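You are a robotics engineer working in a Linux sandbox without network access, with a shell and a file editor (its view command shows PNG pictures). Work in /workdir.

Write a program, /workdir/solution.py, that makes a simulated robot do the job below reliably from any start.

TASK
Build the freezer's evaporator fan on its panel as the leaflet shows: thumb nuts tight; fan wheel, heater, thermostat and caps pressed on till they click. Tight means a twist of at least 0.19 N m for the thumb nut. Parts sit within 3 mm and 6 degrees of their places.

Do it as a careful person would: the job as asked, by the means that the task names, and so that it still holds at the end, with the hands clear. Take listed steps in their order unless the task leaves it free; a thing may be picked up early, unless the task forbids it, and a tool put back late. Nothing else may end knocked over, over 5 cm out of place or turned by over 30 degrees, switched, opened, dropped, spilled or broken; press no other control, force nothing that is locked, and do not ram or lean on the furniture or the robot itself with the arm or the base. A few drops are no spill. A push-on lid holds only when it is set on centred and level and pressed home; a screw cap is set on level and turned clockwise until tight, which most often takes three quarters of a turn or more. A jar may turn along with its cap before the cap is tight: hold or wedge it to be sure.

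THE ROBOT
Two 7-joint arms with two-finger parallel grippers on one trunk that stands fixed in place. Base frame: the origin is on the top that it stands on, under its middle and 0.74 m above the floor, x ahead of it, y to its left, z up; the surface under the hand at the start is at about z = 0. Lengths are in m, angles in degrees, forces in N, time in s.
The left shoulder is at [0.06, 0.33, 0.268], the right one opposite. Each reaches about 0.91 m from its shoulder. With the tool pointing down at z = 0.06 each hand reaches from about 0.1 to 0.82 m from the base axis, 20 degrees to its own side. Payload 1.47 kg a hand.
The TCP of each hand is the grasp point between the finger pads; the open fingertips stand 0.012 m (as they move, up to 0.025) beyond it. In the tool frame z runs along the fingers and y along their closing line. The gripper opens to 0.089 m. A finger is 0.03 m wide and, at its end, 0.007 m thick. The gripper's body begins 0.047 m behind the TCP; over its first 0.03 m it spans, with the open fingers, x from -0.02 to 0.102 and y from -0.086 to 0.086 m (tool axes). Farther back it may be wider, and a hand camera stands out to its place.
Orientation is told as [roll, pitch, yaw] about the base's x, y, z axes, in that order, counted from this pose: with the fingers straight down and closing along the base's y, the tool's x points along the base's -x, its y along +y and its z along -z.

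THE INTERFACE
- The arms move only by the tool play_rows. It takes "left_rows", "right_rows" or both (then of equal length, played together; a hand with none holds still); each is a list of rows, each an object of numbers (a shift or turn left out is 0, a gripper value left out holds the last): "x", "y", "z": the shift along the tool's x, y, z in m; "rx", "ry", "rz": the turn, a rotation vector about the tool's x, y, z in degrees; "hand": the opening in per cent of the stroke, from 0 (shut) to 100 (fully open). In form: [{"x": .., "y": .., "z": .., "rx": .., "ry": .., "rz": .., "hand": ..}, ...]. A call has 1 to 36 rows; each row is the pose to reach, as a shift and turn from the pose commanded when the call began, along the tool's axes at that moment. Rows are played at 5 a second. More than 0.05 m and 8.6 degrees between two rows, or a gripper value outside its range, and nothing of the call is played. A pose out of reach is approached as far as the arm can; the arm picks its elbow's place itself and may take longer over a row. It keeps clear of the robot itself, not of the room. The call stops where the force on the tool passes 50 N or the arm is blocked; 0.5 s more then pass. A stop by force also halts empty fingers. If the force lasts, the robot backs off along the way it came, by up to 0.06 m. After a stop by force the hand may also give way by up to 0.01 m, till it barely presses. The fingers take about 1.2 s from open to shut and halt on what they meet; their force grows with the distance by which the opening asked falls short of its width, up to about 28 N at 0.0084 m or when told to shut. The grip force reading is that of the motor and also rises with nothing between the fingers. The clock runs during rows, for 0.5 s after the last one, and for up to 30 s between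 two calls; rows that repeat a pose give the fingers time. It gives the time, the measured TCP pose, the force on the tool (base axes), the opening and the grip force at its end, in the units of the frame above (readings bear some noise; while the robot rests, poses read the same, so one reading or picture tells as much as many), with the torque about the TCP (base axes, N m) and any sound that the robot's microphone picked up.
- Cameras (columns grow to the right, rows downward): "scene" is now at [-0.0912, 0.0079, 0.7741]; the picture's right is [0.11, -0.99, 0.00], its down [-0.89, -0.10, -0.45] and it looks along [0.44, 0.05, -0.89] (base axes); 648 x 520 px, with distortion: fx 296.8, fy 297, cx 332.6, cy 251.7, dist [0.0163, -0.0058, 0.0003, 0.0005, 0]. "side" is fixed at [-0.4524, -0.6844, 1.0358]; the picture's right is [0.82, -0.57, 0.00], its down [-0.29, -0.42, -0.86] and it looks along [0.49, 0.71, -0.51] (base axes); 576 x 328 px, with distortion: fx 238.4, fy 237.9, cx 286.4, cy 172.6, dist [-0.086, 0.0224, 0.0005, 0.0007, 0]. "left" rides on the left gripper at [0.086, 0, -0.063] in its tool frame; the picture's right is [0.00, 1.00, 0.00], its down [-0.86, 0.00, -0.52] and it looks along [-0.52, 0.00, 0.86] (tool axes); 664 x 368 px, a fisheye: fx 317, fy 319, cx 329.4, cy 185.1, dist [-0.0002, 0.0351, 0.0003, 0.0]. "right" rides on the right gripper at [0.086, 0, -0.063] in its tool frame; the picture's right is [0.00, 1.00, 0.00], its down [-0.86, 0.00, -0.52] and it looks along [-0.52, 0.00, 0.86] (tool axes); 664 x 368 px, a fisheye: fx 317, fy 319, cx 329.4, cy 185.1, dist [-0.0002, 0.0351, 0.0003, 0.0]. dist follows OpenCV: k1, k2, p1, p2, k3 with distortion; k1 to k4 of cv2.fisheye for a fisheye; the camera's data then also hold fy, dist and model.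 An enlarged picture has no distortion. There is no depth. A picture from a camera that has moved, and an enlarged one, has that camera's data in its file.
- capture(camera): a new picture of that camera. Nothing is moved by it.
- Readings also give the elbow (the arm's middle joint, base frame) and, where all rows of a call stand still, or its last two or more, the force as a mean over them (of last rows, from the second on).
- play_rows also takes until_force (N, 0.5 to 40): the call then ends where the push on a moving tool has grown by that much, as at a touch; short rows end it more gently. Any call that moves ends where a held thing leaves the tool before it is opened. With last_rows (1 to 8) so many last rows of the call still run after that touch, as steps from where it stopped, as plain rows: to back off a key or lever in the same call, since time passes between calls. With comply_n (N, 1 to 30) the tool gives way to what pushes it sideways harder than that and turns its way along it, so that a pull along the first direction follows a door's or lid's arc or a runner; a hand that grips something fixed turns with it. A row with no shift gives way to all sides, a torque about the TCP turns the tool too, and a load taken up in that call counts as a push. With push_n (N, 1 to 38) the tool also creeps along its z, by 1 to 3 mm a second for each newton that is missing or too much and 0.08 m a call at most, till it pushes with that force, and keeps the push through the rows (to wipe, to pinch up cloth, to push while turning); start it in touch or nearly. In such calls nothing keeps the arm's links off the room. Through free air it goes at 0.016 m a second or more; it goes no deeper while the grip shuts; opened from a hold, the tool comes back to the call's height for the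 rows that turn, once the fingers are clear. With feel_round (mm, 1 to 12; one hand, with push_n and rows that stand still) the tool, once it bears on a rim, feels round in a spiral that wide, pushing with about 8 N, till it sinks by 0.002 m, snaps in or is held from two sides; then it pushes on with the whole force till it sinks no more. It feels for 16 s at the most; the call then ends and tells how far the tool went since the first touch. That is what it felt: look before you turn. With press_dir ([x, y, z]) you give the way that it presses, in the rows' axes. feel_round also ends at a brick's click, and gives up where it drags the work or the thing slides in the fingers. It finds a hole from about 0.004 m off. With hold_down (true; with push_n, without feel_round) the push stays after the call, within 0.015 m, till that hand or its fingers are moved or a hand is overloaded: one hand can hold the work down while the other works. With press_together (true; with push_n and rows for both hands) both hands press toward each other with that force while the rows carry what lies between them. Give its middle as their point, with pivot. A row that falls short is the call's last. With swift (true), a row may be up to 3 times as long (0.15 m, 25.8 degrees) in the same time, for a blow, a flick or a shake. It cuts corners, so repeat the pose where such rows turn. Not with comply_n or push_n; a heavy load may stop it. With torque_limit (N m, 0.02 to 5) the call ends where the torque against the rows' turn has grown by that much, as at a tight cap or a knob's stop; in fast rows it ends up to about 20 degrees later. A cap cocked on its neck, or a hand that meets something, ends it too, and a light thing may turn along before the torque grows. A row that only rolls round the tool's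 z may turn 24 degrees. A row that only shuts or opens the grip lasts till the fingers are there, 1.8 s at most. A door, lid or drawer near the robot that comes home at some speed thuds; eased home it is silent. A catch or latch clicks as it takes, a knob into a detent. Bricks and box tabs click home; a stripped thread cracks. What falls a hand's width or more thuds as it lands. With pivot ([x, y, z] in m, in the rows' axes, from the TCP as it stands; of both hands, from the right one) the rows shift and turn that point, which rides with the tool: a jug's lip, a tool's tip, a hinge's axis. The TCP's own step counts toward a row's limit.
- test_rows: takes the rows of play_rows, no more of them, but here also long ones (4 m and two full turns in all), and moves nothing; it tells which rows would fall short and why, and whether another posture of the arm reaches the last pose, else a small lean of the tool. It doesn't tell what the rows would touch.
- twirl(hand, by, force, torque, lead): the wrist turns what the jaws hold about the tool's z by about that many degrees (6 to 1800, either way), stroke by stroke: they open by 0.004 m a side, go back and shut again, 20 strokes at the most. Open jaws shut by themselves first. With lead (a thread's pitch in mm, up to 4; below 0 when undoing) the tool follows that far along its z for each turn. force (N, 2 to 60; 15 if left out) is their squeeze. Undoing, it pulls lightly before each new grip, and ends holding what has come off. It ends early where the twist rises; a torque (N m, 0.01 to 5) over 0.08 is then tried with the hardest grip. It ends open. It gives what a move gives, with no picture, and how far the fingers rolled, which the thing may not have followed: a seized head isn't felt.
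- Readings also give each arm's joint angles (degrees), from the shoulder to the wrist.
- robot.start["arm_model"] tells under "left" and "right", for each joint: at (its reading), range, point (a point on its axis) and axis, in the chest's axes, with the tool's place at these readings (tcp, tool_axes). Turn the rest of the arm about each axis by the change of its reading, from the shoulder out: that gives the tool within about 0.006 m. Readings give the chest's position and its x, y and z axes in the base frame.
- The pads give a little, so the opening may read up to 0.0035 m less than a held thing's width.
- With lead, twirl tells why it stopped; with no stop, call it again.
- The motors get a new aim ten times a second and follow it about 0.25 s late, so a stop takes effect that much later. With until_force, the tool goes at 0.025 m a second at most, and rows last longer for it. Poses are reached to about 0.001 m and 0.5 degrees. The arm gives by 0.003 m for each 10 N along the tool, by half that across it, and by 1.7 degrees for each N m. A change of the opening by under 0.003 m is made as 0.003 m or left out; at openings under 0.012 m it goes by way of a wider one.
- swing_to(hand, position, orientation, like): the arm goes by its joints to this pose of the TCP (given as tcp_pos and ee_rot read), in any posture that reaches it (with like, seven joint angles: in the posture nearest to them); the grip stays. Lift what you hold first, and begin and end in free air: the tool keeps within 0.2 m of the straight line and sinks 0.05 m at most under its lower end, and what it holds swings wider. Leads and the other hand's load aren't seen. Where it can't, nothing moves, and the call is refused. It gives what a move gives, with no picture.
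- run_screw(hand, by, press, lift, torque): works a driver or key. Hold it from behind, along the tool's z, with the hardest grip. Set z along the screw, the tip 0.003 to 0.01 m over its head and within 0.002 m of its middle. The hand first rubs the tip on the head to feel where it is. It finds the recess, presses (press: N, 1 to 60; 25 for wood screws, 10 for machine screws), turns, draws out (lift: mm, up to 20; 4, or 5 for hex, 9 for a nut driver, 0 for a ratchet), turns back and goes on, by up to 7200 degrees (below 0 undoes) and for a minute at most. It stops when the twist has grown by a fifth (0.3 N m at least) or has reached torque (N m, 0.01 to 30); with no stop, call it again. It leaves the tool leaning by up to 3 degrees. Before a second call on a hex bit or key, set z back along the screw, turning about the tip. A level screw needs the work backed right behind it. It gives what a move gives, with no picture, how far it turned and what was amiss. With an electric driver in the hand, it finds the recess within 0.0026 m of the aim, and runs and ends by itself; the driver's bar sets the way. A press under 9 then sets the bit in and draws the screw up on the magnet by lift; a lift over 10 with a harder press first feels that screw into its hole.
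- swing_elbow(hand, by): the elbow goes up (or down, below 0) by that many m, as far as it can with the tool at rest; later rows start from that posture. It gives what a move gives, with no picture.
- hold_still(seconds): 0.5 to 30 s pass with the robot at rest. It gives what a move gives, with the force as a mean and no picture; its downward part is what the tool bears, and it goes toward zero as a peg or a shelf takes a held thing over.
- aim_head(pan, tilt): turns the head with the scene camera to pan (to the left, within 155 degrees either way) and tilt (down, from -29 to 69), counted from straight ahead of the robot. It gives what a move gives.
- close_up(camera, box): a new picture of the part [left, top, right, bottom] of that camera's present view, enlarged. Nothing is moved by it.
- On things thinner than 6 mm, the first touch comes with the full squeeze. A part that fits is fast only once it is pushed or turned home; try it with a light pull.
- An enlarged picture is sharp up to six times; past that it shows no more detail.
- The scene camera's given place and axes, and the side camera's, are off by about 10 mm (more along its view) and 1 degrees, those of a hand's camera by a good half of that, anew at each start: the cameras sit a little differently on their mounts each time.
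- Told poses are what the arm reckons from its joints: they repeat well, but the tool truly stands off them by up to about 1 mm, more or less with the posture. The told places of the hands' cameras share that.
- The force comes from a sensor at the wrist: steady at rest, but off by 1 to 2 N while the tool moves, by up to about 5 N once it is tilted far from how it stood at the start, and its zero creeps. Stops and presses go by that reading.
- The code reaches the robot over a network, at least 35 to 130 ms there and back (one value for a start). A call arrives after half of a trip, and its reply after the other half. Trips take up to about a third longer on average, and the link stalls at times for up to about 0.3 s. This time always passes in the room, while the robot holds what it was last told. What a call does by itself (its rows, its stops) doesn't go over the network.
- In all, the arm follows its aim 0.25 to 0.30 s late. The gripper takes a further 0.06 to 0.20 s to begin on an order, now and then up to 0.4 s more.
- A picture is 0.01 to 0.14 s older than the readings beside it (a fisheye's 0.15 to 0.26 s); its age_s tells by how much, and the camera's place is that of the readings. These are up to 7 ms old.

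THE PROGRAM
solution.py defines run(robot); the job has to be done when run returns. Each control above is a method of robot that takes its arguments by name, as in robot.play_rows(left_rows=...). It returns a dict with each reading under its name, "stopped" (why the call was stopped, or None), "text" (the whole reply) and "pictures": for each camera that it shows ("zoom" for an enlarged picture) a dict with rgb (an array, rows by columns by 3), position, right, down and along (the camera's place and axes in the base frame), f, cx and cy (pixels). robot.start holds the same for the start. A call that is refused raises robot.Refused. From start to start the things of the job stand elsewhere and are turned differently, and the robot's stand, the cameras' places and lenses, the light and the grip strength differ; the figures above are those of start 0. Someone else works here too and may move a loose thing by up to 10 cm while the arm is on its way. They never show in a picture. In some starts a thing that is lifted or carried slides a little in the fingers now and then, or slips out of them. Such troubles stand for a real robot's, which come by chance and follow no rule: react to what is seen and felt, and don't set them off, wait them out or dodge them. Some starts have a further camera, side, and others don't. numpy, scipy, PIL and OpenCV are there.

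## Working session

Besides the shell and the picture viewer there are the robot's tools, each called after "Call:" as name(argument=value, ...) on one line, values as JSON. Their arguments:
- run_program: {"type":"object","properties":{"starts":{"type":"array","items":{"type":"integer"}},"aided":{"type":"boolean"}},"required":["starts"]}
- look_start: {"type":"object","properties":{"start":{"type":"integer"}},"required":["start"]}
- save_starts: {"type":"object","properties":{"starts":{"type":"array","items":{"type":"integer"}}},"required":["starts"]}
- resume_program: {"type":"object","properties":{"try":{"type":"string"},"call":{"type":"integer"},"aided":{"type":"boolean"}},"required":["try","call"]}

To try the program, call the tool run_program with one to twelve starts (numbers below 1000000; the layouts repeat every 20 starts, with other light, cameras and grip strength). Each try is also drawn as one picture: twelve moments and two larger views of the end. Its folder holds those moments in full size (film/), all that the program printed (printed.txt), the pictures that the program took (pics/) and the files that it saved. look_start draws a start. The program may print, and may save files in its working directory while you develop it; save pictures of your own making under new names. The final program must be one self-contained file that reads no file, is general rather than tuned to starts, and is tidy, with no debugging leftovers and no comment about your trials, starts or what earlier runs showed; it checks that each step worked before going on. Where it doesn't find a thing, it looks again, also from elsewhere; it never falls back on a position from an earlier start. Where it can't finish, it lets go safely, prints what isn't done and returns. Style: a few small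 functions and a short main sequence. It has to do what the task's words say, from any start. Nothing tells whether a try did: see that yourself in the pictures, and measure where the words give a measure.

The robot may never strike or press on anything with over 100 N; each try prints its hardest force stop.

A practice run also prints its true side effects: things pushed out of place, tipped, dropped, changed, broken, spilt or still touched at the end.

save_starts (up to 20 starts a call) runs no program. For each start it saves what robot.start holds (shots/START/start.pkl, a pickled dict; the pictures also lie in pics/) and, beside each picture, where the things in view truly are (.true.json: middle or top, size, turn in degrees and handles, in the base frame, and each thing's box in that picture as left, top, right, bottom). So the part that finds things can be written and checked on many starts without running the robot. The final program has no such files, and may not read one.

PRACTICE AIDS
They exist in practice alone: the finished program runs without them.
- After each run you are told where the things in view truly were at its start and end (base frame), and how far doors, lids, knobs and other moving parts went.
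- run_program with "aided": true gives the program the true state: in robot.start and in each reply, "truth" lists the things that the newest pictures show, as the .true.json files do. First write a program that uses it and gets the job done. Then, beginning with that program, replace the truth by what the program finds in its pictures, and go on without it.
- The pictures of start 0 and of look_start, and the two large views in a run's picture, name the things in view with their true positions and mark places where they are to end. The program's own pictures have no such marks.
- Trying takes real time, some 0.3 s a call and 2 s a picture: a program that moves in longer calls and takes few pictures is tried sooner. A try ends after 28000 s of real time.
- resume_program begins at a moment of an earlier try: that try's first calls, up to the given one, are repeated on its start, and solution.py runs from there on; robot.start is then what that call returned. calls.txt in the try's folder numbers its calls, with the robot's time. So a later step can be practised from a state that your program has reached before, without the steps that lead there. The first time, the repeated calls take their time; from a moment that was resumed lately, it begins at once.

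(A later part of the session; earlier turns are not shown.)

Call:
run_program(starts=[1,2,3,4,5,6,7,9,13,15,16,19], aided=true)

```text
start 1: the program ran to its end; ended at 2237 s after 849 calls; force stops 0; side effects: none; picture: runs/058_start1/film.png
truly, at the start (base frame, m): fan panel middle [0.266, 0.055, 0.073], turned 13.0 degrees; motor bush middle [0.375, 0.446, 0.011], turned -90.0 degrees; motor bush middle [0.375, 0.388, 0.011], turned -90.0 degrees; fan motor middle [0.41, 0.303, 0.053], turned -90.0 degrees; long spacer middle [0.435, 0.449, 0.032], turned -90.0 degrees; long spacer middle [0.435, 0.394, 0.032], turned -90.0 degrees; motor strap middle [0.266, 0.327, 0.009], turned -90.0 degrees; fan guard middle [0.426, -0.24, 0.012], turned -90.0 degrees; red grommet middle [0.31, -0.384, 0.01], turned 134.0 degrees; red grommet middle [0.334, -0.336, 0.01], turned 144.0 degrees; red grommet middle [0.259, -0.298, 0.01], turned -132.0 degrees; red grommet middle [0.307, -0.3, 0.01], turned -101.0 degrees; thumb nut middle [0.317, 0.443, 0.011], turned -90.0 degrees; thumb nut middle [0.261, 0.442, 0.011], turned -90.0 degrees; evaporator fan wheel middle [0.27, -0.214, 0.019], turned -90.0 degrees; push cap middle [0.32, 0.358, 0.014], turned -90.0 degrees
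truly, at the end (base frame, m): fan panel middle [0.266, 0.055, 0.073], turned 13.0 degrees; motor bush middle [0.212, 0.042, 0.061], turned 152.0 degrees; motor bush middle [0.213, 0.043, 0.019], turned 87.0 degrees; fan motor middle [0.209, 0.057, 0.063], turned 14.0 degrees; long spacer middle [0.257, 0.053, 0.04], turned 163.0 degrees; long spacer middle [0.168, 0.032, 0.04], turned 166.0 degrees; motor strap middle [0.212, 0.042, 0.073], turned 13.0 degrees; fan guard middle [0.233, -0.036, 0.063], turned 5.0 degrees; red grommet middle [0.26, 0.12, 0.122], turned -73.0 degrees; red grommet middle [0.29, -0.005, 0.122], turned 76.0 degrees; red grommet middle [0.136, 0.09, 0.122], turned 165.0 degrees; red grommet middle [0.165, -0.034, 0.122], turned 96.0 degrees; thumb nut middle [0.167, 0.032, 0.084], turned -131.0 degrees; thumb nut middle [0.257, 0.053, 0.084], turned 134.0 degrees; evaporator fan wheel middle [0.213, 0.043, 0.108], turned 14.0 degrees; push cap middle [0.32, 0.358, 0.014], turned -90.0 degrees
DROPS {3: 'path', 4: 'path', 6: 'lift', 9: 'path'}
[132] motor: the part slipped out of the fingers
[140] motor: the part is not on its seat
[194] bush: the part slipped out of the fingers
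[208] bush: the part is not on its seat
[218] bush: the part is not where it was
[381] thumb nut: the part slipped out of the fingers
[400] thumb nut: the part slipped out of the fingers
[567] thermostat: the part slipped out of the fingers
[576] thermostat: the part is not on its seat
[648] FAILED 9 no thermostat was found
[815] ROUND 0
[834] guard: the part slipped out of the fingers
[842] guard: the part is not on its seat
[846] guard: the arm can't get there
CRASH RuntimeError('time is up')

start 2: the program ran to its end; ended at 2286 s after 984 calls; force stops 0; side effects: none; picture: runs/058_start2/film.png
truly, at the start (base frame, m): fan panel middle [0.232, 0.028, 0.073], turned -170.0 degrees; motor bush middle [0.363, 0.401, 0.011], turned -101.0 degrees; motor bush middle [0.352, 0.344, 0.011], turned -101.0 degrees; fan motor middle [0.37, 0.255, 0.053], turned -101.0 degrees; long spacer middle [0.423, 0.392, 0.032], turned -101.0 degrees; long spacer middle [0.412, 0.338, 0.032], turned -101.0 degrees; motor strap middle [0.233, 0.306, 0.009], turned -101.0 degrees; fan guard middle [0.426, -0.24, 0.012], turned -90.0 degrees; red grommet middle [0.294, -0.334, 0.01], turned -153.0 degrees; red grommet middle [0.319, -0.397, 0.01], turned -119.0 degrees; red grommet middle [0.374, -0.338, 0.01], turned -23.0 degrees; red grommet middle [0.279, -0.389, 0.01], turned -7.0 degrees; thumb nut middle [0.306, 0.409, 0.011], turned -101.0 degrees; thumb nut middle [0.251, 0.42, 0.011], turned -101.0 degrees; evaporator fan wheel middle [0.27, -0.214, 0.019], turned -90.0 degrees; push cap middle [0.293, 0.325, 0.014], turned -101.0 degrees
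truly, at the end (base frame, m): fan panel middle [0.232, 0.028, 0.073], turned -170.0 degrees; motor bush middle [0.287, 0.039, 0.019], turned 170.0 degrees; motor bush middle [0.287, 0.039, 0.061], turned -68.0 degrees; fan motor middle [0.289, 0.025, 0.063], turned -169.0 degrees; long spacer middle [0.241, 0.029, 0.04], turned 180.0 degrees; long spacer middle [0.331, 0.046, 0.04], turned -159.0 degrees; motor strap middle [0.286, 0.038, 0.073], turned -169.0 degrees; fan guard middle [0.391, -0.286, 0.012], turned -135.0 degrees; red grommet middle [0.338, 0.113, 0.122], turned -72.0 degrees; red grommet middle [0.234, -0.037, 0.122], turned -40.0 degrees; red grommet middle [0.212, 0.09, 0.122], turned 107.0 degrees; red grommet middle [0.36, -0.013, 0.122], turned 85.0 degrees; thumb nut middle [0.331, 0.046, 0.084], turned -60.0 degrees; thumb nut middle [0.241, 0.03, 0.084], turned 179.0 degrees; evaporator fan wheel middle [0.287, 0.039, 0.108], turned -80.0 degrees; push cap middle [0.293, 0.326, 0.014], turned -101.0 degrees
DROPS {2: 'path', 6: 'path', 7: 'path', 12: 'path'}
[106] bush: the part slipped out of the fingers
[120] bush: the part is not on its seat
[318] thumb nut: the part slipped out of the fingers
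[326] thumb nut: the part is not on its seat
[407] thumb nut: the part slipped out of the fingers
[424] thumb nut: the part slipped out of the fingers
[432] thumb nut: the part is not where it was
[515] thumb nut: things no longer lie as they did
[733] grommet: the part slipped out of the fingers
[747] grommet: the part is not on its seat
[864] ROUND 0
[883] guard: the part slipped out of the fingers
[918] ROUND 1
[938] guard: the part slipped out of the fingers
[945] guard: the part is not on its seat
[958] guard: the fingers missed the part
CRASH RuntimeError('time is up')

start 3: the program ran to its end; ended at 738 s after 289 calls; force stops 0; side effects: none; picture: runs/058_start3/film.png
truly, at the start (base frame, m): fan panel middle [0.294, 0.031, 0.073], turned -87.0 degrees; motor bush middle [0.312, 0.434, 0.011], turned -81.0 degrees; motor bush middle [0.321, 0.377, 0.011], turned -81.0 degrees; fan motor middle [0.367, 0.298, 0.053], turned -81.0 degrees; long spacer middle [0.371, 0.445, 0.032], turned -81.0 degrees; long spacer middle [0.379, 0.39, 0.032], turned -81.0 degrees; motor strap middle [0.221, 0.301, 0.009], turned -81.0 degrees; fan guard middle [0.376, -0.24, 0.012], turned -90.0 degrees; red grommet middle [0.251, -0.379, 0.01], turned -62.0 degrees; red grommet middle [0.238, -0.332, 0.01], turned -115.0 degrees; red grommet middle [0.221, -0.298, 0.01], turned -90.0 degrees; red grommet middle [0.184, -0.296, 0.01], turned 157.0 degrees; thumb nut middle [0.255, 0.422, 0.011], turned -81.0 degrees; thumb nut middle [0.2, 0.414, 0.011], turned -81.0 degrees; evaporator fan wheel middle [0.22, -0.214, 0.019], turned -90.0 degrees; push cap middle [0.271, 0.339, 0.014], turned -81.0 degrees
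truly, at the end (base frame, m): fan panel middle [0.294, 0.031, 0.073], turned -87.0 degrees; motor bush middle [0.291, 0.087, 0.019], turned -98.0 degrees; motor bush middle [0.294, 0.114, 0.021], turned -40.0 degrees; fan motor middle [0.305, 0.087, 0.063], turned -86.0 degrees; long spacer middle [0.294, 0.041, 0.04], turned -139.0 degrees; long spacer middle [0.288, 0.133, 0.04], turned -62.0 degrees; motor strap middle [0.224, 0.301, 0.009], turned -81.0 degrees; fan guard middle [0.376, -0.24, 0.012], turned -90.0 degrees; red grommet middle [0.251, -0.379, 0.01], turned -62.0 degrees; red grommet middle [0.238, -0.332, 0.01], turned -115.0 degrees; red grommet middle [0.221, -0.298, 0.01], turned -90.0 degrees; red grommet middle [0.184, -0.296, 0.01], turned 157.0 degrees; thumb nut middle [0.259, 0.422, 0.011], turned -81.0 degrees; thumb nut middle [0.203, 0.413, 0.011], turned -80.0 degrees; evaporator fan wheel middle [0.22, -0.214, 0.019], turned -90.0 degrees; push cap middle [0.275, 0.339, 0.014], turned -81.0 degrees
DROPS {2: 'path', 3: 'lift', 4: 'low', 7: 'over'}
[106] bush: the part slipped out of the fingers
[120] bush: the part is not on its seat
[169] motor: the part slipped out of the fingers
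[201] bush: the arm can't get there
[202] bush: the arm can't get there
[205] bush: things no longer lie as they did
[211] bush: the arm can't get there
[211] bush: the arm can't get there
[217] bush: the part is not where it was
[230] bush: things no longer lie as they did
[246] bush: the arm can't get there
[246] bush: the arm can't get there
[249] bush: things no longer lie as they did
[252] bush: things no longer lie as they did
[253] bush: the arm can't get there
[253] bush: the arm can't get there
[256] bush: things no longer lie as they did
[259] bush: things no longer lie as they did
[275] bush: the arm can't get there
[275] bush: the arm can't get there
[278] bush: things no longer lie as they did
[281] bush: things no longer lie as they did
[282] bush: the arm can't get there
[282] bush: the arm can't get there
[285] bush: things no longer lie as they did
[288] bush: things no longer lie as they did
[289] bush: the arm can't get there
[289] FAILED 4 the bush could not be put on
[289] Stopped: the bush could not be put on. Not put on: bush, strap, thumb nut, thumb nut, fan wheel, thermostat, heater, grommet, grommet, grommet, grommet, guard, cap, cap, cap, cap

start 4: the program ran to its end; ended at 1949 s after 963 calls; force stops 0; side effects: none; picture: runs/058_start4/film.png
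truly, at the start (base frame, m): fan panel middle [0.384, 0.032, 0.073], turned -78.0 degrees; motor bush middle [0.325, 0.436, 0.011], turned -90.0 degrees; motor bush middle [0.325, 0.378, 0.011], turned -90.0 degrees; fan motor middle [0.359, 0.294, 0.053], turned -90.0 degrees; long spacer middle [0.385, 0.439, 0.032], turned -90.0 degrees; long spacer middle [0.385, 0.384, 0.032], turned -90.0 degrees; motor strap middle [0.215, 0.318, 0.009], turned -90.0 degrees; fan guard middle [0.426, -0.24, 0.012], turned -90.0 degrees; red grommet middle [0.308, -0.38, 0.01], turned 131.0 degrees; red grommet middle [0.396, -0.347, 0.01], turned 144.0 degrees; red grommet middle [0.238, -0.317, 0.01], turned 81.0 degrees; red grommet middle [0.271, -0.341, 0.01], turned -90.0 degrees; thumb nut middle [0.267, 0.433, 0.011], turned -90.0 degrees; thumb nut middle [0.211, 0.433, 0.011], turned -90.0 degrees; evaporator fan wheel middle [0.27, -0.214, 0.019], turned -90.0 degrees; push cap middle [0.27, 0.348, 0.014], turned -90.0 degrees
truly, at the end (base frame, m): fan panel middle [0.384, 0.032, 0.073], turned -78.0 degrees; motor bush middle [0.374, 0.086, 0.061], turned 152.0 degrees; motor bush middle [0.374, 0.086, 0.019], turned 121.0 degrees; fan motor middle [0.388, 0.089, 0.063], turned -79.0 degrees; long spacer middle [0.383, 0.041, 0.04], turned -139.0 degrees; long spacer middle [0.364, 0.13, 0.04], turned -100.0 degrees; motor strap middle [0.374, 0.086, 0.073], turned 102.0 degrees; fan guard middle [0.373, 0.087, 0.136], turned 102.0 degrees; red grommet middle [0.448, 0.036, 0.122], turned -153.0 degrees; red grommet middle [0.298, 0.136, 0.122], turned -77.0 degrees; red grommet middle [0.323, 0.011, 0.122], turned 57.0 degrees; red grommet middle [0.423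, 0.162, 0.122], turned 178.0 degrees; thumb nut middle [0.364, 0.131, 0.084], turned -163.0 degrees; thumb nut middle [0.382, 0.041, 0.084], turned 35.0 degrees; evaporator fan wheel middle [0.374, 0.086, 0.108], turned -79.0 degrees; push cap middle [0.323, 0.01, 0.142], turned 1.0 degrees
DROPS {4: 'path', 7: 'lift', 14: 'over'}
[172] bush: the part slipped out of the fingers
[186] bush: the part is not on its seat
[361] thumb nut: the part slipped out of the fingers
[649] grommet: the part slipped out of the fingers
[658] ROUND 0
[678] guard: the part slipped out of the fingers
[714] ROUND 1
[733] guard: the part slipped out of the fingers
[962] The fan is built.

start 5: the program ran to its end; ended at 754 s after 335 calls; force stops 0; side effects: none; picture: runs/058_start5/film.png
truly, at the start (base frame, m): fan panel middle [0.356, 0.07, 0.073], turned -176.0 degrees; motor bush middle [0.343, 0.432, 0.011], turned -84.0 degrees; motor bush middle [0.349, 0.374, 0.011], turned -84.0 degrees; fan motor middle [0.391, 0.293, 0.053], turned -84.0 degrees; long spacer middle [0.403, 0.44, 0.032], turned -84.0 degrees; long spacer middle [0.408, 0.385, 0.032], turned -84.0 degrees; motor strap middle [0.245, 0.304, 0.009], turned -84.0 degrees; fan guard middle [0.426, -0.24, 0.012], turned -90.0 degrees; red grommet middle [0.277, -0.288, 0.01], turned 59.0 degrees; red grommet middle [0.237, -0.339, 0.01], turned 177.0 degrees; red grommet middle [0.368, -0.345, 0.01], turned 121.0 degrees; red grommet middle [0.271, -0.341, 0.01], turned -90.0 degrees; thumb nut middle [0.286, 0.423, 0.011], turned -84.0 degrees; thumb nut middle [0.23, 0.418, 0.011], turned -84.0 degrees; evaporator fan wheel middle [0.27, -0.214, 0.019], turned -90.0 degrees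; push cap middle [0.297, 0.339, 0.014], turned -84.0 degrees
truly, at the end (base frame, m): fan panel middle [0.356, 0.07, 0.073], turned -176.0 degrees; motor bush middle [0.411, 0.074, 0.019], turned 171.0 degrees; motor bush middle [0.411, 0.074, 0.061], turned -144.0 degrees; fan motor middle [0.412, 0.059, 0.063], turned -176.0 degrees; long spacer middle [0.457, 0.077, 0.04], turned -51.0 degrees; long spacer middle [0.366, 0.07, 0.04], turned -101.0 degrees; motor strap middle [0.391, 0.111, 0.017], turned -180.0 degrees; fan guard middle [0.426, -0.24, 0.012], turned -90.0 degrees; red grommet middle [0.277, -0.288, 0.01], turned 59.0 degrees; red grommet middle [0.237, -0.339, 0.01], turned 177.0 degrees; red grommet middle [0.368, -0.345, 0.01], turned 121.0 degrees; red grommet middle [0.271, -0.341, 0.01], turned -90.0 degrees; thumb nut middle [0.285, 0.423, 0.011], turned -84.0 degrees; thumb nut middle [0.229, 0.418, 0.011], turned -84.0 degrees; evaporator fan wheel middle [0.27, -0.214, 0.019], turned -90.0 degrees; push cap middle [0.296, 0.339, 0.014], turned -84.0 degrees
DROPS {0: 'path', 2: 'lift', 5: 'path', 11: 'over'}
[42] spacer: the part slipped out of the fingers
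[50] spacer: the part is not on its seat
[134] bush: the part slipped out of the fingers
[148] bush: the part is not on its seat
[270] strap: the part slipped out of the fingers
[277] strap: the part is not on its seat
[279] strap: the arm can't get there
[280] strap: the arm can't get there
[280] strap: the arm can't get there
[280] strap: the arm can't get there
[288] strap: the part is not on its seat
[290] strap: the arm can't get there
[291] strap: the arm can't get there
[291] strap: the arm can't get there
[291] strap: the arm can't get there
[299] strap: the part is not on its seat
[301] strap: the arm can't get there
[302] strap: the arm can't get there
[302] strap: the arm can't get there
[302] strap: the arm can't get there
[310] strap: the part is not on its seat
[312] strap: the arm can't get there
[313] strap: the arm can't get there
[313] strap: the arm can't get there
[313] strap: the arm can't get there
[321] strap: the part is not on its seat
[323] strap: the arm can't get there
[324] strap: the arm can't get there
[324] strap: the arm can't get there
[324] strap: the arm can't get there
[332] strap: the part is not on its seat
[334] strap: the arm can't get there
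[335] strap: the arm can't get there
[335] strap: the arm can't get there
[335] FAILED 5 the strap could not be put on
[335] Stopped: the strap could not be put on. Not put on: strap, thumb nut, thumb nut, fan wheel, thermostat, heater, grommet, grommet, grommet, grommet, guard, cap, cap, cap, cap

start 6: the program ran to its end; ended at 1925 s after 914 calls; force stops 0; side effects: none; picture: runs/058_start6/film.png
truly, at the start (base frame, m): fan panel middle [0.326, 0.041, 0.073], turned 153.0 degrees; motor bush middle [0.384, 0.438, 0.011], turned -98.0 degrees; motor bush middle [0.376, 0.38, 0.011], turned -98.0 degrees; fan motor middle [0.397, 0.291, 0.053], turned -98.0 degrees; long spacer middle [0.444, 0.431, 0.032], turned -98.0 degrees; long spacer middle [0.436, 0.376, 0.032], turned -98.0 degrees; motor strap middle [0.258, 0.337, 0.009], turned -98.0 degrees; fan guard middle [0.424, -0.224, 0.012], turned -90.0 degrees; red grommet middle [0.347, -0.321, 0.01], turned 125.0 degrees; red grommet middle [0.314, -0.359, 0.01], turned -103.0 degrees; red grommet middle [0.326, -0.272, 0.01], turned -76.0 degrees; red grommet middle [0.398, -0.326, 0.01], turned 19.0 degrees; thumb nut middle [0.326, 0.443, 0.011], turned -98.0 degrees; thumb nut middle [0.271, 0.451, 0.011], turned -98.0 degrees; evaporator fan wheel middle [0.268, -0.197, 0.019], turned -90.0 degrees; push cap middle [0.317, 0.359, 0.014], turned -98.0 degrees
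truly, at the end (base frame, m): fan panel middle [0.326, 0.041, 0.073], turned 153.0 degrees; motor bush middle [0.376, 0.015, 0.061], turned -176.0 degrees; motor bush middle [0.375, 0.015, 0.019], turned -146.0 degrees; fan motor middle [0.369, 0.002, 0.063], turned 153.0 degrees; long spacer middle [0.334, 0.037, 0.04], turned 144.0 degrees; long spacer middle [0.416, -0.005, 0.04], turned 164.0 degrees; motor strap middle [0.375, 0.016, 0.073], turned 153.0 degrees; fan guard middle [0.375, 0.016, 0.136], turned -117.0 degrees; red grommet middle [0.289, -0.011, 0.122], turned -97.0 degrees; thumb nut middle [0.416, -0.005, 0.084], turned 133.0 degrees; thumb nut middle [0.334, 0.037, 0.084], turned 165.0 degrees; evaporator fan wheel middle [0.371, -0.072, 0.053], turned 122.0 degrees; push cap middle [0.403, -0.071, 0.142], turned -136.0 degrees; push cap middle [0.461, 0.043, 0.142], turned -125.0 degrees; push cap middle [0.289, -0.012, 0.142], turned -167.0 degrees; push cap middle [0.348, 0.102, 0.142], turned 174.0 degrees
DROPS {8: 'path', 11: 'path'}
[340] fan wheel: the part slipped out of the fingers
[348] fan wheel: the part is not on its seat
[420] FAILED 8 no fan wheel was found
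[515] grommet: the part slipped out of the fingers
[530] grommet: the part is not on its seat
[678] ROUND 0
[697] guard: the part slipped out of the fingers
[732] ROUND 1
[752] guard: the part slipped out of the fingers
[913] The fan is built.

start 7: the program ran to its end; ended at 707 s after 301 calls; force stops 0; side effects: none; picture: runs/058_start7/film.png
truly, at the start (base frame, m): fan panel middle [0.337, 0.034, 0.073], turned -169.0 degrees; motor bush middle [0.322, 0.446, 0.011], turned -83.0 degrees; motor bush middle [0.329, 0.388, 0.011], turned -83.0 degrees; fan motor middle [0.373, 0.308, 0.053], turned -83.0 degrees; long spacer middle [0.381, 0.455, 0.032], turned -83.0 degrees; long spacer middle [0.388, 0.4, 0.032], turned -83.0 degrees; motor strap middle [0.227, 0.315, 0.009], turned -83.0 degrees; fan guard middle [0.426, -0.24, 0.012], turned -90.0 degrees; red grommet middle [0.402, -0.336, 0.01], turned -91.0 degrees; red grommet middle [0.407, -0.139, 0.006], turned 95.0 degrees; red grommet middle [0.278, -0.397, 0.01], turned 128.0 degrees; red grommet middle [0.261, -0.305, 0.01], turned 8.0 degrees; thumb nut middle [0.265, 0.436, 0.011], turned -83.0 degrees; thumb nut middle [0.209, 0.429, 0.011], turned -83.0 degrees; evaporator fan wheel middle [0.27, -0.214, 0.019], turned -90.0 degrees; push cap middle [0.278, 0.352, 0.014], turned -83.0 degrees
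truly, at the end (base frame, m): fan panel middle [0.337, 0.034, 0.073], turned -169.0 degrees; motor bush middle [0.321, 0.446, 0.011], turned -83.0 degrees; motor bush middle [0.392, 0.044, 0.019], turned -91.0 degrees; fan motor middle [0.346, 0.094, 0.052], turned 172.0 degrees; long spacer middle [0.346, 0.036, 0.04], turned 146.0 degrees; long spacer middle [0.437, 0.053, 0.04], turned -152.0 degrees; motor strap middle [0.226, 0.315, 0.009], turned -83.0 degrees; fan guard middle [0.426, -0.24, 0.012], turned -90.0 degrees; red grommet middle [0.402, -0.336, 0.01], turned -91.0 degrees; red grommet middle [0.407, -0.139, 0.006], turned 95.0 degrees; red grommet middle [0.278, -0.397, 0.01], turned 128.0 degrees; red grommet middle [0.261, -0.305, 0.01], turned 8.0 degrees; thumb nut middle [0.264, 0.436, 0.011], turned -83.0 degrees; thumb nut middle [0.208, 0.429, 0.011], turned -83.0 degrees; evaporator fan wheel middle [0.27, -0.214, 0.019], turned -90.0 degrees; push cap middle [0.277, 0.352, 0.014], turned -83.0 degrees
DROPS {1: 'path', 3: 'path', 4: 'lift', 6: 'path', 8: 'path', 10: 'lift', 12: 'over', 13: 'path'}
[72] spacer: the part slipped out of the fingers
[151] motor: the part slipped out of the fingers
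[158] motor: the part is not on its seat
[160] motor: the arm can't get there
[161] motor: the arm can't get there
[161] motor: the arm can't get there
[161] motor: the arm can't get there
[169] motor: the part is not on its seat
[171] motor: the arm can't get there
[172] motor: the arm can't get there
[172] motor: the arm can't get there
[172] motor: the arm can't get there
[180] motor: the part is not on its seat
[182] motor: the arm can't get there
[183] motor: the arm can't get there
[191] motor: the fingers did not get to the part
[200] motor: the fingers did not get to the part
[209] motor: the fingers did not get to the part
[218] motor: the fingers did not get to the part
[227] motor: the fingers did not get to the part
[236] motor: the fingers did not get to the part
[245] motor: the fingers did not get to the part
[254] motor: the fingers did not get to the part
[263] motor: the fingers did not get to the part
[272] motor: the fingers did not get to the part
[281] motor: the fingers did not get to the part
[290] motor: the fingers did not get to the part
[299] motor: the fingers did not get to the part
[300] FAILED 3 the motor could not be put on
[300] Stopped: the motor could not be put on. Not put on: motor, bush, strap, thumb nut, thumb nut, fan wheel, thermostat, heater, grommet, grommet, grommet, grommet, guard, cap, cap, cap, cap

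start 9: the program ran to its end; ended at 2141 s after 842 calls; force stops 1, the hardest at 50 N; side effects: none; picture: runs/058_start9/film.png
truly, at the start (base frame, m): fan panel middle [0.222, 0.06, 0.073], turned 169.0 degrees; motor bush middle [0.31, 0.442, 0.011], turned -84.0 degrees; motor bush middle [0.316, 0.385, 0.011], turned -84.0 degrees; fan motor middle [0.359, 0.304, 0.053], turned -84.0 degrees; long spacer middle [0.37, 0.451, 0.032], turned -84.0 degrees; long spacer middle [0.375, 0.396, 0.032], turned -84.0 degrees; motor strap middle [0.213, 0.314, 0.009], turned -84.0 degrees; fan guard middle [0.376, -0.24, 0.012], turned -90.0 degrees; red grommet middle [0.19, -0.302, 0.01], turned -2.0 degrees; red grommet middle [0.278, -0.323, 0.01], turned -4.0 degrees; red grommet middle [0.238, -0.296, 0.01], turned -113.0 degrees; red grommet middle [0.35, -0.34, 0.01], turned 17.0 degrees; thumb nut middle [0.253, 0.433, 0.011], turned -84.0 degrees; thumb nut middle [0.197, 0.428, 0.011], turned -84.0 degrees; evaporator fan wheel middle [0.22, -0.214, 0.019], turned -90.0 degrees; push cap middle [0.265, 0.349, 0.014], turned -84.0 degrees
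truly, at the end (base frame, m): fan panel middle [0.222, 0.061, 0.073], turned 169.0 degrees; motor bush middle [0.276, 0.051, 0.019], turned -164.0 degrees; motor bush middle [0.276, 0.051, 0.061], turned 38.0 degrees; fan motor middle [0.273, 0.038, 0.063], turned 168.0 degrees; long spacer middle [0.231, 0.059, 0.04], turned 174.0 degrees; long spacer middle [0.322, 0.041, 0.04], turned -135.0 degrees; motor strap middle [0.277, 0.05, 0.073], turned 169.0 degrees; fan guard middle [0.376, -0.24, 0.012], turned -90.0 degrees; red grommet middle [0.19, -0.302, 0.01], turned -2.0 degrees; red grommet middle [0.327, -0.025, 0.122], turned 130.0 degrees; red grommet middle [0.238, -0.296, 0.01], turned -120.0 degrees; red grommet middle [0.352, 0.101, 0.122], turned 54.0 degrees; thumb nut middle [0.321, 0.041, 0.084], turned 80.0 degrees; thumb nut middle [0.231, 0.059, 0.084], turned -170.0 degrees; evaporator fan wheel middle [0.276, 0.051, 0.108], turned 79.0 degrees; push cap middle [0.264, 0.349, 0.014], turned -84.0 degrees
DROPS {2: 'path', 6: 'path', 7: 'path', 12: 'lift'}
[106] bush: the part slipped out of the fingers
[120] bush: the part is not on its seat
[190] bush: the fingers did not get to the part
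[199] bush: the fingers did not get to the part
[208] bush: the fingers did not get to the part
[218] bush: the fingers did not get to the part
[228] bush: the fingers did not get to the part
[237] bush: the fingers did not get to the part
[246] bush: the fingers did not get to the part
[256] bush: the fingers did not get to the part
[266] bush: the fingers did not get to the part
[275] bush: the fingers did not get to the part
[284] bush: the fingers did not get to the part
[294] bush: the fingers did not get to the part
[304] bush: the fingers did not get to the part
[313] bush: the fingers did not get to the part
[455] thumb nut: the part slipped out of the fingers
[540] thumb nut: the part slipped out of the fingers
[778] grommet: the part slipped out of the fingers
[792] grommet: the part is not on its seat
CRASH RuntimeError('time is up')

start 13: the program ran to its end; ended at 1789 s after 599 calls; force stops 0; side effects: none; picture: runs/058_start13/film.png
truly, at the start (base frame, m): fan panel middle [0.346, 0.053, 0.073], turned 178.0 degrees; motor bush middle [0.332, 0.443, 0.011], turned -82.0 degrees; motor bush middle [0.339, 0.385, 0.011], turned -82.0 degrees; fan motor middle [0.384, 0.305, 0.053], turned -82.0 degrees; long spacer middle [0.391, 0.453, 0.032], turned -82.0 degrees; long spacer middle [0.398, 0.398, 0.032], turned -82.0 degrees; motor strap middle [0.238, 0.311, 0.009], turned -82.0 degrees; fan guard middle [0.426, -0.24, 0.012], turned -90.0 degrees; red grommet middle [0.311, -0.298, 0.01], turned -90.0 degrees; red grommet middle [0.269, -0.128, 0.006], turned -89.0 degrees; red grommet middle [0.271, -0.298, 0.01], turned -90.0 degrees; red grommet middle [0.271, -0.341, 0.01], turned -90.0 degrees; thumb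 nut middle [0.275, 0.432, 0.011], turned -82.0 degrees; thumb nut middle [0.219, 0.425, 0.011], turned -82.0 degrees; evaporator fan wheel middle [0.257, -0.214, 0.019], turned -94.0 degrees; push cap middle [0.289, 0.348, 0.014], turned -82.0 degrees
truly, at the end (base frame, m): fan panel middle [0.346, 0.053, 0.073], turned 178.0 degrees; motor bush middle [0.401, 0.05, 0.019], turned -152.0 degrees; motor bush middle [0.401, 0.05, 0.061], turned -155.0 degrees; fan motor middle [0.401, 0.036, 0.063], turned 178.0 degrees; long spacer middle [0.355, 0.052, 0.04], turned 165.0 degrees; long spacer middle [0.448, 0.05, 0.04], turned 176.0 degrees; motor strap middle [0.401, 0.051, 0.073], turned 178.0 degrees; fan guard middle [0.426, -0.24, 0.012], turned -90.0 degrees; red grommet middle [0.311, -0.298, 0.01], turned -90.0 degrees; red grommet middle [0.269, -0.128, 0.006], turned -89.0 degrees; red grommet middle [0.271, -0.298, 0.01], turned -90.0 degrees; red grommet middle [0.271, -0.341, 0.01], turned -90.0 degrees; thumb nut middle [0.445, 0.014, 0.024], turned 66.0 degrees; thumb nut middle [0.447, 0.049, 0.084], turned -109.0 degrees; evaporator fan wheel middle [0.257, -0.214, 0.019], turned -94.0 degrees; push cap middle [0.289, 0.343, 0.014], turned -84.0 degrees
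DROPS {1: 'lift', 2: 'low', 3: 'over', 6: 'high', 8: 'lift', 10: 'lift', 14: 'lift'}
[70] spacer: the part slipped out of the fingers
[145] spacer: things no longer lie as they did
[151] spacer: the part lies otherwise than it seemed
[177] spacer: things no longer lie as they did
[212] bush: things no longer lie as they did
[262] motor: the part slipped out of the fingers
[269] motor: the part is not on its seat
[464] thumb nut: the part slipped out of the fingers
[472] thumb nut: the part is not on its seat
[557] thumb nut: things no longer lie as they did
[567] thumb nut: things no longer lie as they did
[577] thumb nut: things no longer lie as they did
[590] thumb nut: the arm can't get there
[590] thumb nut: the arm can't get there
[591] thumb nut: the arm can't get there
[591] thumb nut: the arm can't get there
CRASH RuntimeError('time is up')

start 15: the program ran to its end; ended at 1154 s after 469 calls; force stops 0; side effects: none; picture: runs/058_start15/film.png
truly, at the start (base frame, m): fan panel middle [0.286, -0.011, 0.073], turned 169.0 degrees; motor bush middle [0.367, 0.448, 0.011], turned -99.0 degrees; motor bush middle [0.359, 0.39, 0.011], turned -99.0 degrees; fan motor middle [0.38, 0.301, 0.053], turned -99.0 degrees; long spacer middle [0.427, 0.441, 0.032], turned -99.0 degrees; long spacer middle [0.419, 0.386, 0.032], turned -99.0 degrees; motor strap middle [0.241, 0.347, 0.009], turned -99.0 degrees; fan guard middle [0.426, -0.24, 0.012], turned -90.0 degrees; red grommet middle [0.314, -0.378, 0.01], turned -92.0 degrees; red grommet middle [0.412, -0.35, 0.01], turned 9.0 degrees; red grommet middle [0.271, -0.298, 0.01], turned -90.0 degrees; red grommet middle [0.271, -0.341, 0.01], turned -90.0 degrees; thumb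 nut middle [0.31, 0.453, 0.011], turned -99.0 degrees; thumb nut middle [0.254, 0.462, 0.011], turned -99.0 degrees; evaporator fan wheel middle [0.27, -0.214, 0.019], turned -90.0 degrees; push cap middle [0.3, 0.369, 0.014], turned -99.0 degrees
truly, at the end (base frame, m): fan panel middle [0.286, -0.011, 0.073], turned 169.0 degrees; motor bush middle [0.367, 0.448, 0.011], turned -94.0 degrees; motor bush middle [0.341, -0.021, 0.019], turned -175.0 degrees; fan motor middle [0.338, -0.035, 0.063], turned 169.0 degrees; long spacer middle [0.296, -0.012, 0.04], turned 162.0 degrees; long spacer middle [0.386, -0.029, 0.04], turned -179.0 degrees; motor strap middle [0.24, 0.348, 0.009], turned -99.0 degrees; fan guard middle [0.426, -0.24, 0.012], turned -90.0 degrees; red grommet middle [0.314, -0.378, 0.01], turned -92.0 degrees; red grommet middle [0.412, -0.35, 0.01], turned 9.0 degrees; red grommet middle [0.271, -0.298, 0.01], turned -90.0 degrees; red grommet middle [0.271, -0.341, 0.01], turned -90.0 degrees; thumb nut middle [0.309, 0.453, 0.011], turned -99.0 degrees; thumb nut middle [0.254, 0.462, 0.011], turned -99.0 degrees; evaporator fan wheel middle [0.27, -0.214, 0.019], turned -90.0 degrees; push cap middle [0.299, 0.369, 0.014], turned -99.0 degrees
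DROPS {2: 'over', 3: 'path', 4: 'lift', 7: 'lift'}
[104] bush: the part slipped out of the fingers
[132] motor: the part slipped out of the fingers
[185] bush: the part slipped out of the fingers
[200] bush: the part is not on its seat
[205] bush: things no longer lie as they did
[220] bush: the part is not on its seat
[235] bush: the part is not where it was
[246] bush: things no longer lie as they did
[253] bush: the part is not where it was
[263] bush: things no longer lie as they did
[283] bush: the part is not on its seat
[298] bush: the part is not where it was
[319] bush: the part is not on its seat
[327] bush: things no longer lie as they did
[334] bush: the part is not where it was
[342] bush: the part is not where it was
[352] bush: things no longer lie as they did
[361] bush: things no longer lie as they did
[370] bush: things no longer lie as they did
[373] bush: things no longer lie as they did
[376] bush: things no longer lie as they did
[396] bush: the part is not on its seat
[403] bush: the arm can't get there
[403] bush: the arm can't get there
[406] bush: things no longer lie as they did
[414] bush: things no longer lie as they did
[434] bush: the part is not on its seat
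[441] bush: the arm can't get there
[441] bush: the arm can't get there
[444] bush: things no longer lie as they did
[447] bush: things no longer lie as they did
[462] bush: the part is not on its seat
[469] bush: the arm can't get there
[469] FAILED 4 the bush could not be put on
[469] Stopped: the bush could not be put on. Not put on: bush, strap, thumb nut, thumb nut, fan wheel, thermostat, heater, grommet, grommet, grommet, grommet, guard, cap, cap, cap, cap

start 16: the program ran to its end; ended at 2369 s after 1091 calls; force stops 0; side effects: none; picture: runs/058_start16/film.png
truly, at the start (base frame, m): fan panel middle [0.314, 0.035, 0.073], turned -177.0 degrees; motor bush middle [0.334, 0.409, 0.011], turned -77.0 degrees; motor bush middle [0.346, 0.352, 0.011], turned -77.0 degrees; fan motor middle [0.398, 0.277, 0.053], turned -77.0 degrees; long spacer middle [0.392, 0.424, 0.032], turned -77.0 degrees; long spacer middle [0.404, 0.37, 0.032], turned -77.0 degrees; motor strap middle [0.252, 0.27, 0.009], turned -77.0 degrees; fan guard middle [0.426, -0.24, 0.012], turned -90.0 degrees; red grommet middle [0.415, -0.335, 0.01], turned 175.0 degrees; red grommet middle [0.357, -0.346, 0.01], turned 57.0 degrees; red grommet middle [0.299, -0.375, 0.01], turned 116.0 degrees; red grommet middle [0.25, -0.349, 0.01], turned 30.0 degrees; thumb nut middle [0.278, 0.393, 0.011], turned -77.0 degrees; thumb nut middle [0.223, 0.381, 0.011], turned -77.0 degrees; evaporator fan wheel middle [0.27, -0.214, 0.019], turned -90.0 degrees; push cap middle [0.299, 0.311, 0.014], turned -77.0 degrees
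truly, at the end (base frame, m): fan panel middle [0.313, 0.035, 0.073], turned -176.0 degrees; motor bush middle [0.369, 0.039, 0.019], turned 150.0 degrees; motor bush middle [0.369, 0.039, 0.061], turned 6.0 degrees; fan motor middle [0.37, 0.025, 0.063], turned -177.0 degrees; long spacer middle [0.323, 0.036, 0.04], turned -164.0 degrees; long spacer middle [0.414, 0.041, 0.04], turned -134.0 degrees; motor strap middle [0.368, 0.038, 0.073], turned -176.0 degrees; fan guard middle [0.369, 0.039, 0.136], turned -86.0 degrees; red grommet middle [0.429, 0.106, 0.122], turned 156.0 degrees; red grommet middle [0.309, -0.029, 0.122], turned -54.0 degrees; red grommet middle [0.436, -0.021, 0.122], turned -179.0 degrees; red grommet middle [0.301, 0.099, 0.122], turned -44.0 degrees; thumb nut middle [0.414, 0.041, 0.084], turned 99.0 degrees; thumb nut middle [0.322, 0.036, 0.084], turned -130.0 degrees; evaporator fan wheel middle [0.483, -0.118, 0.016], turned 130.0 degrees; push cap middle [0.299, 0.311, 0.014], turned -77.0 degrees
DROPS {2: 'path', 7: 'path', 8: 'path', 18: 'lift'}
[106] bush: the part slipped out of the fingers
[120] bush: the part is not on its seat
[345] thumb nut: the part slipped out of the fingers
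[433] fan wheel: the part slipped out of the fingers
[442] fan wheel: the part is not on its seat
[473] fan wheel: the fingers missed the part
[485] fan wheel: the fingers missed the part
[498] fan wheel: the fingers missed the part
[511] fan wheel: the fingers missed the part
[523] fan wheel: the fingers missed the part
[535] fan wheel: the fingers missed the part
[548] fan wheel: the fingers missed the part
[561] fan wheel: the fingers missed the part
[573] fan wheel: the fingers missed the part
[585] fan wheel: the fingers missed the part
[598] fan wheel: the fingers missed the part
[611] fan wheel: the fingers missed the part
[623] fan wheel: the fingers missed the part
[635] fan wheel: the fingers missed the part
[648] fan wheel: the fingers missed the part
[661] fan wheel: the fingers missed the part
[673] fan wheel: the fingers missed the part
[685] fan wheel: the fingers missed the part
[698] fan wheel: the fingers missed the part
[711] fan wheel: the fingers missed the part
[723] fan wheel: the fingers missed the part
[735] fan wheel: the fingers missed the part
[748] fan wheel: the fingers missed the part
[750] FAILED 8 the fan wheel could not be put on
[976] ROUND 0
[995] guard: the part slipped out of the fingers
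[1030] ROUND 1
[1050] guard: the part slipped out of the fingers
CRASH RuntimeError('time is up')

start 19: the program ran to its end; ended at 746 s after 381 calls; force stops 0; side effects: none; picture: runs/058_start19/film.png
truly, at the start (base frame, m): fan panel middle [0.276, 0.163, 0.073], turned 169.0 degrees; motor bush middle [0.332, 0.557, 0.011], turned -85.0 degrees; motor bush middle [0.337, 0.5, 0.011], turned -85.0 degrees; fan motor middle [0.378, 0.418, 0.053], turned -85.0 degrees; long spacer middle [0.392, 0.564, 0.032], turned -85.0 degrees; long spacer middle [0.397, 0.51, 0.032], turned -85.0 degrees; motor strap middle [0.233, 0.43, 0.009], turned -85.0 degrees; fan guard middle [0.426, -0.14, 0.012], turned -90.0 degrees; red grommet middle [0.314, -0.232, 0.01], turned -27.0 degrees; red grommet middle [0.307, -0.272, 0.01], turned -16.0 degrees; red grommet middle [0.241, -0.197, 0.01], turned -5.0 degrees; red grommet middle [0.372, -0.029, 0.006], turned 93.0 degrees; thumb nut middle [0.275, 0.549, 0.011], turned -85.0 degrees; thumb nut middle [0.219, 0.545, 0.011], turned -85.0 degrees; evaporator fan wheel middle [0.27, -0.114, 0.019], turned -90.0 degrees; push cap middle [0.285, 0.465, 0.014], turned -85.0 degrees
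truly, at the end (base frame, m): fan panel middle [0.27, 0.168, 0.073], turned 171.0 degrees; motor bush middle [0.326, 0.159, 0.023], turned -154.0 degrees; motor bush middle [0.337, 0.499, 0.011], turned -93.0 degrees; fan motor middle [0.304, 0.183, 0.056], turned 175.0 degrees; long spacer middle [0.278, 0.167, 0.04], turned 164.0 degrees; long spacer middle [0.369, 0.153, 0.04], turned 177.0 degrees; motor strap middle [0.232, 0.43, 0.009], turned -85.0 degrees; fan guard middle [0.426, -0.14, 0.012], turned -90.0 degrees; red grommet middle [0.314, -0.232, 0.01], turned -27.0 degrees; red grommet middle [0.307, -0.272, 0.01], turned -16.0 degrees; red grommet middle [0.241, -0.197, 0.01], turned -5.0 degrees; red grommet middle [0.372, -0.029, 0.006], turned 93.0 degrees; thumb nut middle [0.274, 0.549, 0.011], turned -85.0 degrees; thumb nut middle [0.218, 0.545, 0.011], turned -85.0 degrees; evaporator fan wheel middle [0.27, -0.114, 0.019], turned -90.0 degrees; push cap middle [0.284, 0.465, 0.014], turned -85.0 degrees
DROPS {2: 'lift', 3: 'path', 5: 'over', 7: 'lift', 9: 'lift', 10: 'over'}
[106] bush: the part slipped out of the fingers
[120] bush: the part is not on its seat
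[170] motor: the part slipped out of the fingers
[177] motor: the part is not on its seat
[192] motor: the fingers did not get to the part
[201] motor: the fingers did not get to the part
[208] motor: the arm can't get there
[208] motor: the arm can't get there
[221] motor: the fingers did not get to the part
[230] motor: the fingers did not get to the part
[239] motor: the fingers did not get to the part
[248] motor: the fingers did not get to the part
[257] motor: the fingers did not get to the part
[266] motor: the fingers did not get to the part
[275] motor: the fingers did not get to the part
[284] motor: the fingers did not get to the part
[293] motor: the fingers did not get to the part
[302] motor: the fingers did not get to the part
[311] motor: the fingers did not get to the part
[320] motor: the fingers did not get to the part
[329] motor: the fingers did not get to the part
[338] motor: the fingers did not get to the part
[347] motor: the fingers did not get to the part
[356] motor: the fingers did not get to the part
[365] motor: the fingers did not get to the part
[374] motor: the fingers did not get to the part
[375] motor: the arm can't get there
[375] FAILED 3 the motor could not be put on
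[375] Stopped: the motor could not be put on. Not put on: motor, bush, strap, thumb nut, thumb nut, fan wheel, thermostat, heater, grommet, grommet, grommet, grommet, guard, cap, cap, cap, cap
```

```bash
cd /workdir; ls; ls src dev; wc -l src/*; diff -r src dev/src_v14c && echo same
```

```text
dev
log.txt
pics
runs
shots
solution.py
src
start0
viz
dev:
Ts.pkl
base.py
cand.py
cover.py
debug.py
e1.py
e10.py
e11.py
e12.py
e13.py
e2.py
e3.py
e4.py
e5.py
e6.py
e7.py
e8.py
e9.py
ed.py
final_v13.py
final_v8.py
fitmotor.py
fitpanel.py
fitpanel2.py
fitparts.py
fitparts2.py
h0.py
kin.py
kin_.py
lg.sh
lib.py
mk.sh
mont.py
motor.pkl
plan.py
raw.py
reach.py
res.py
slips.py
sq2.py
squash.py
src_v1
src_v10
src_v11
src_v12
src_v12b
src_v13
src_v14a
src_v14b
src_v14c
src_v2
src_v3
src_v4
src_v5
src_v6
src_v7
src_v7b
src_v8
src_v9
stats.py
sw.py
th.pkl
th2.pkl
th3.pkl
tri.py

src:
a_geometry.py
b_vision.py
c_parts.py
d_hand.py
e_bench.py
f_work.py
g_main.py
   73 src/a_geometry.py
  252 src/b_vision.py
  157 src/c_parts.py
  235 src/d_hand.py
  294 src/e_bench.py
  493 src/f_work.py
  100 src/g_main.py
 1604 total
same
```

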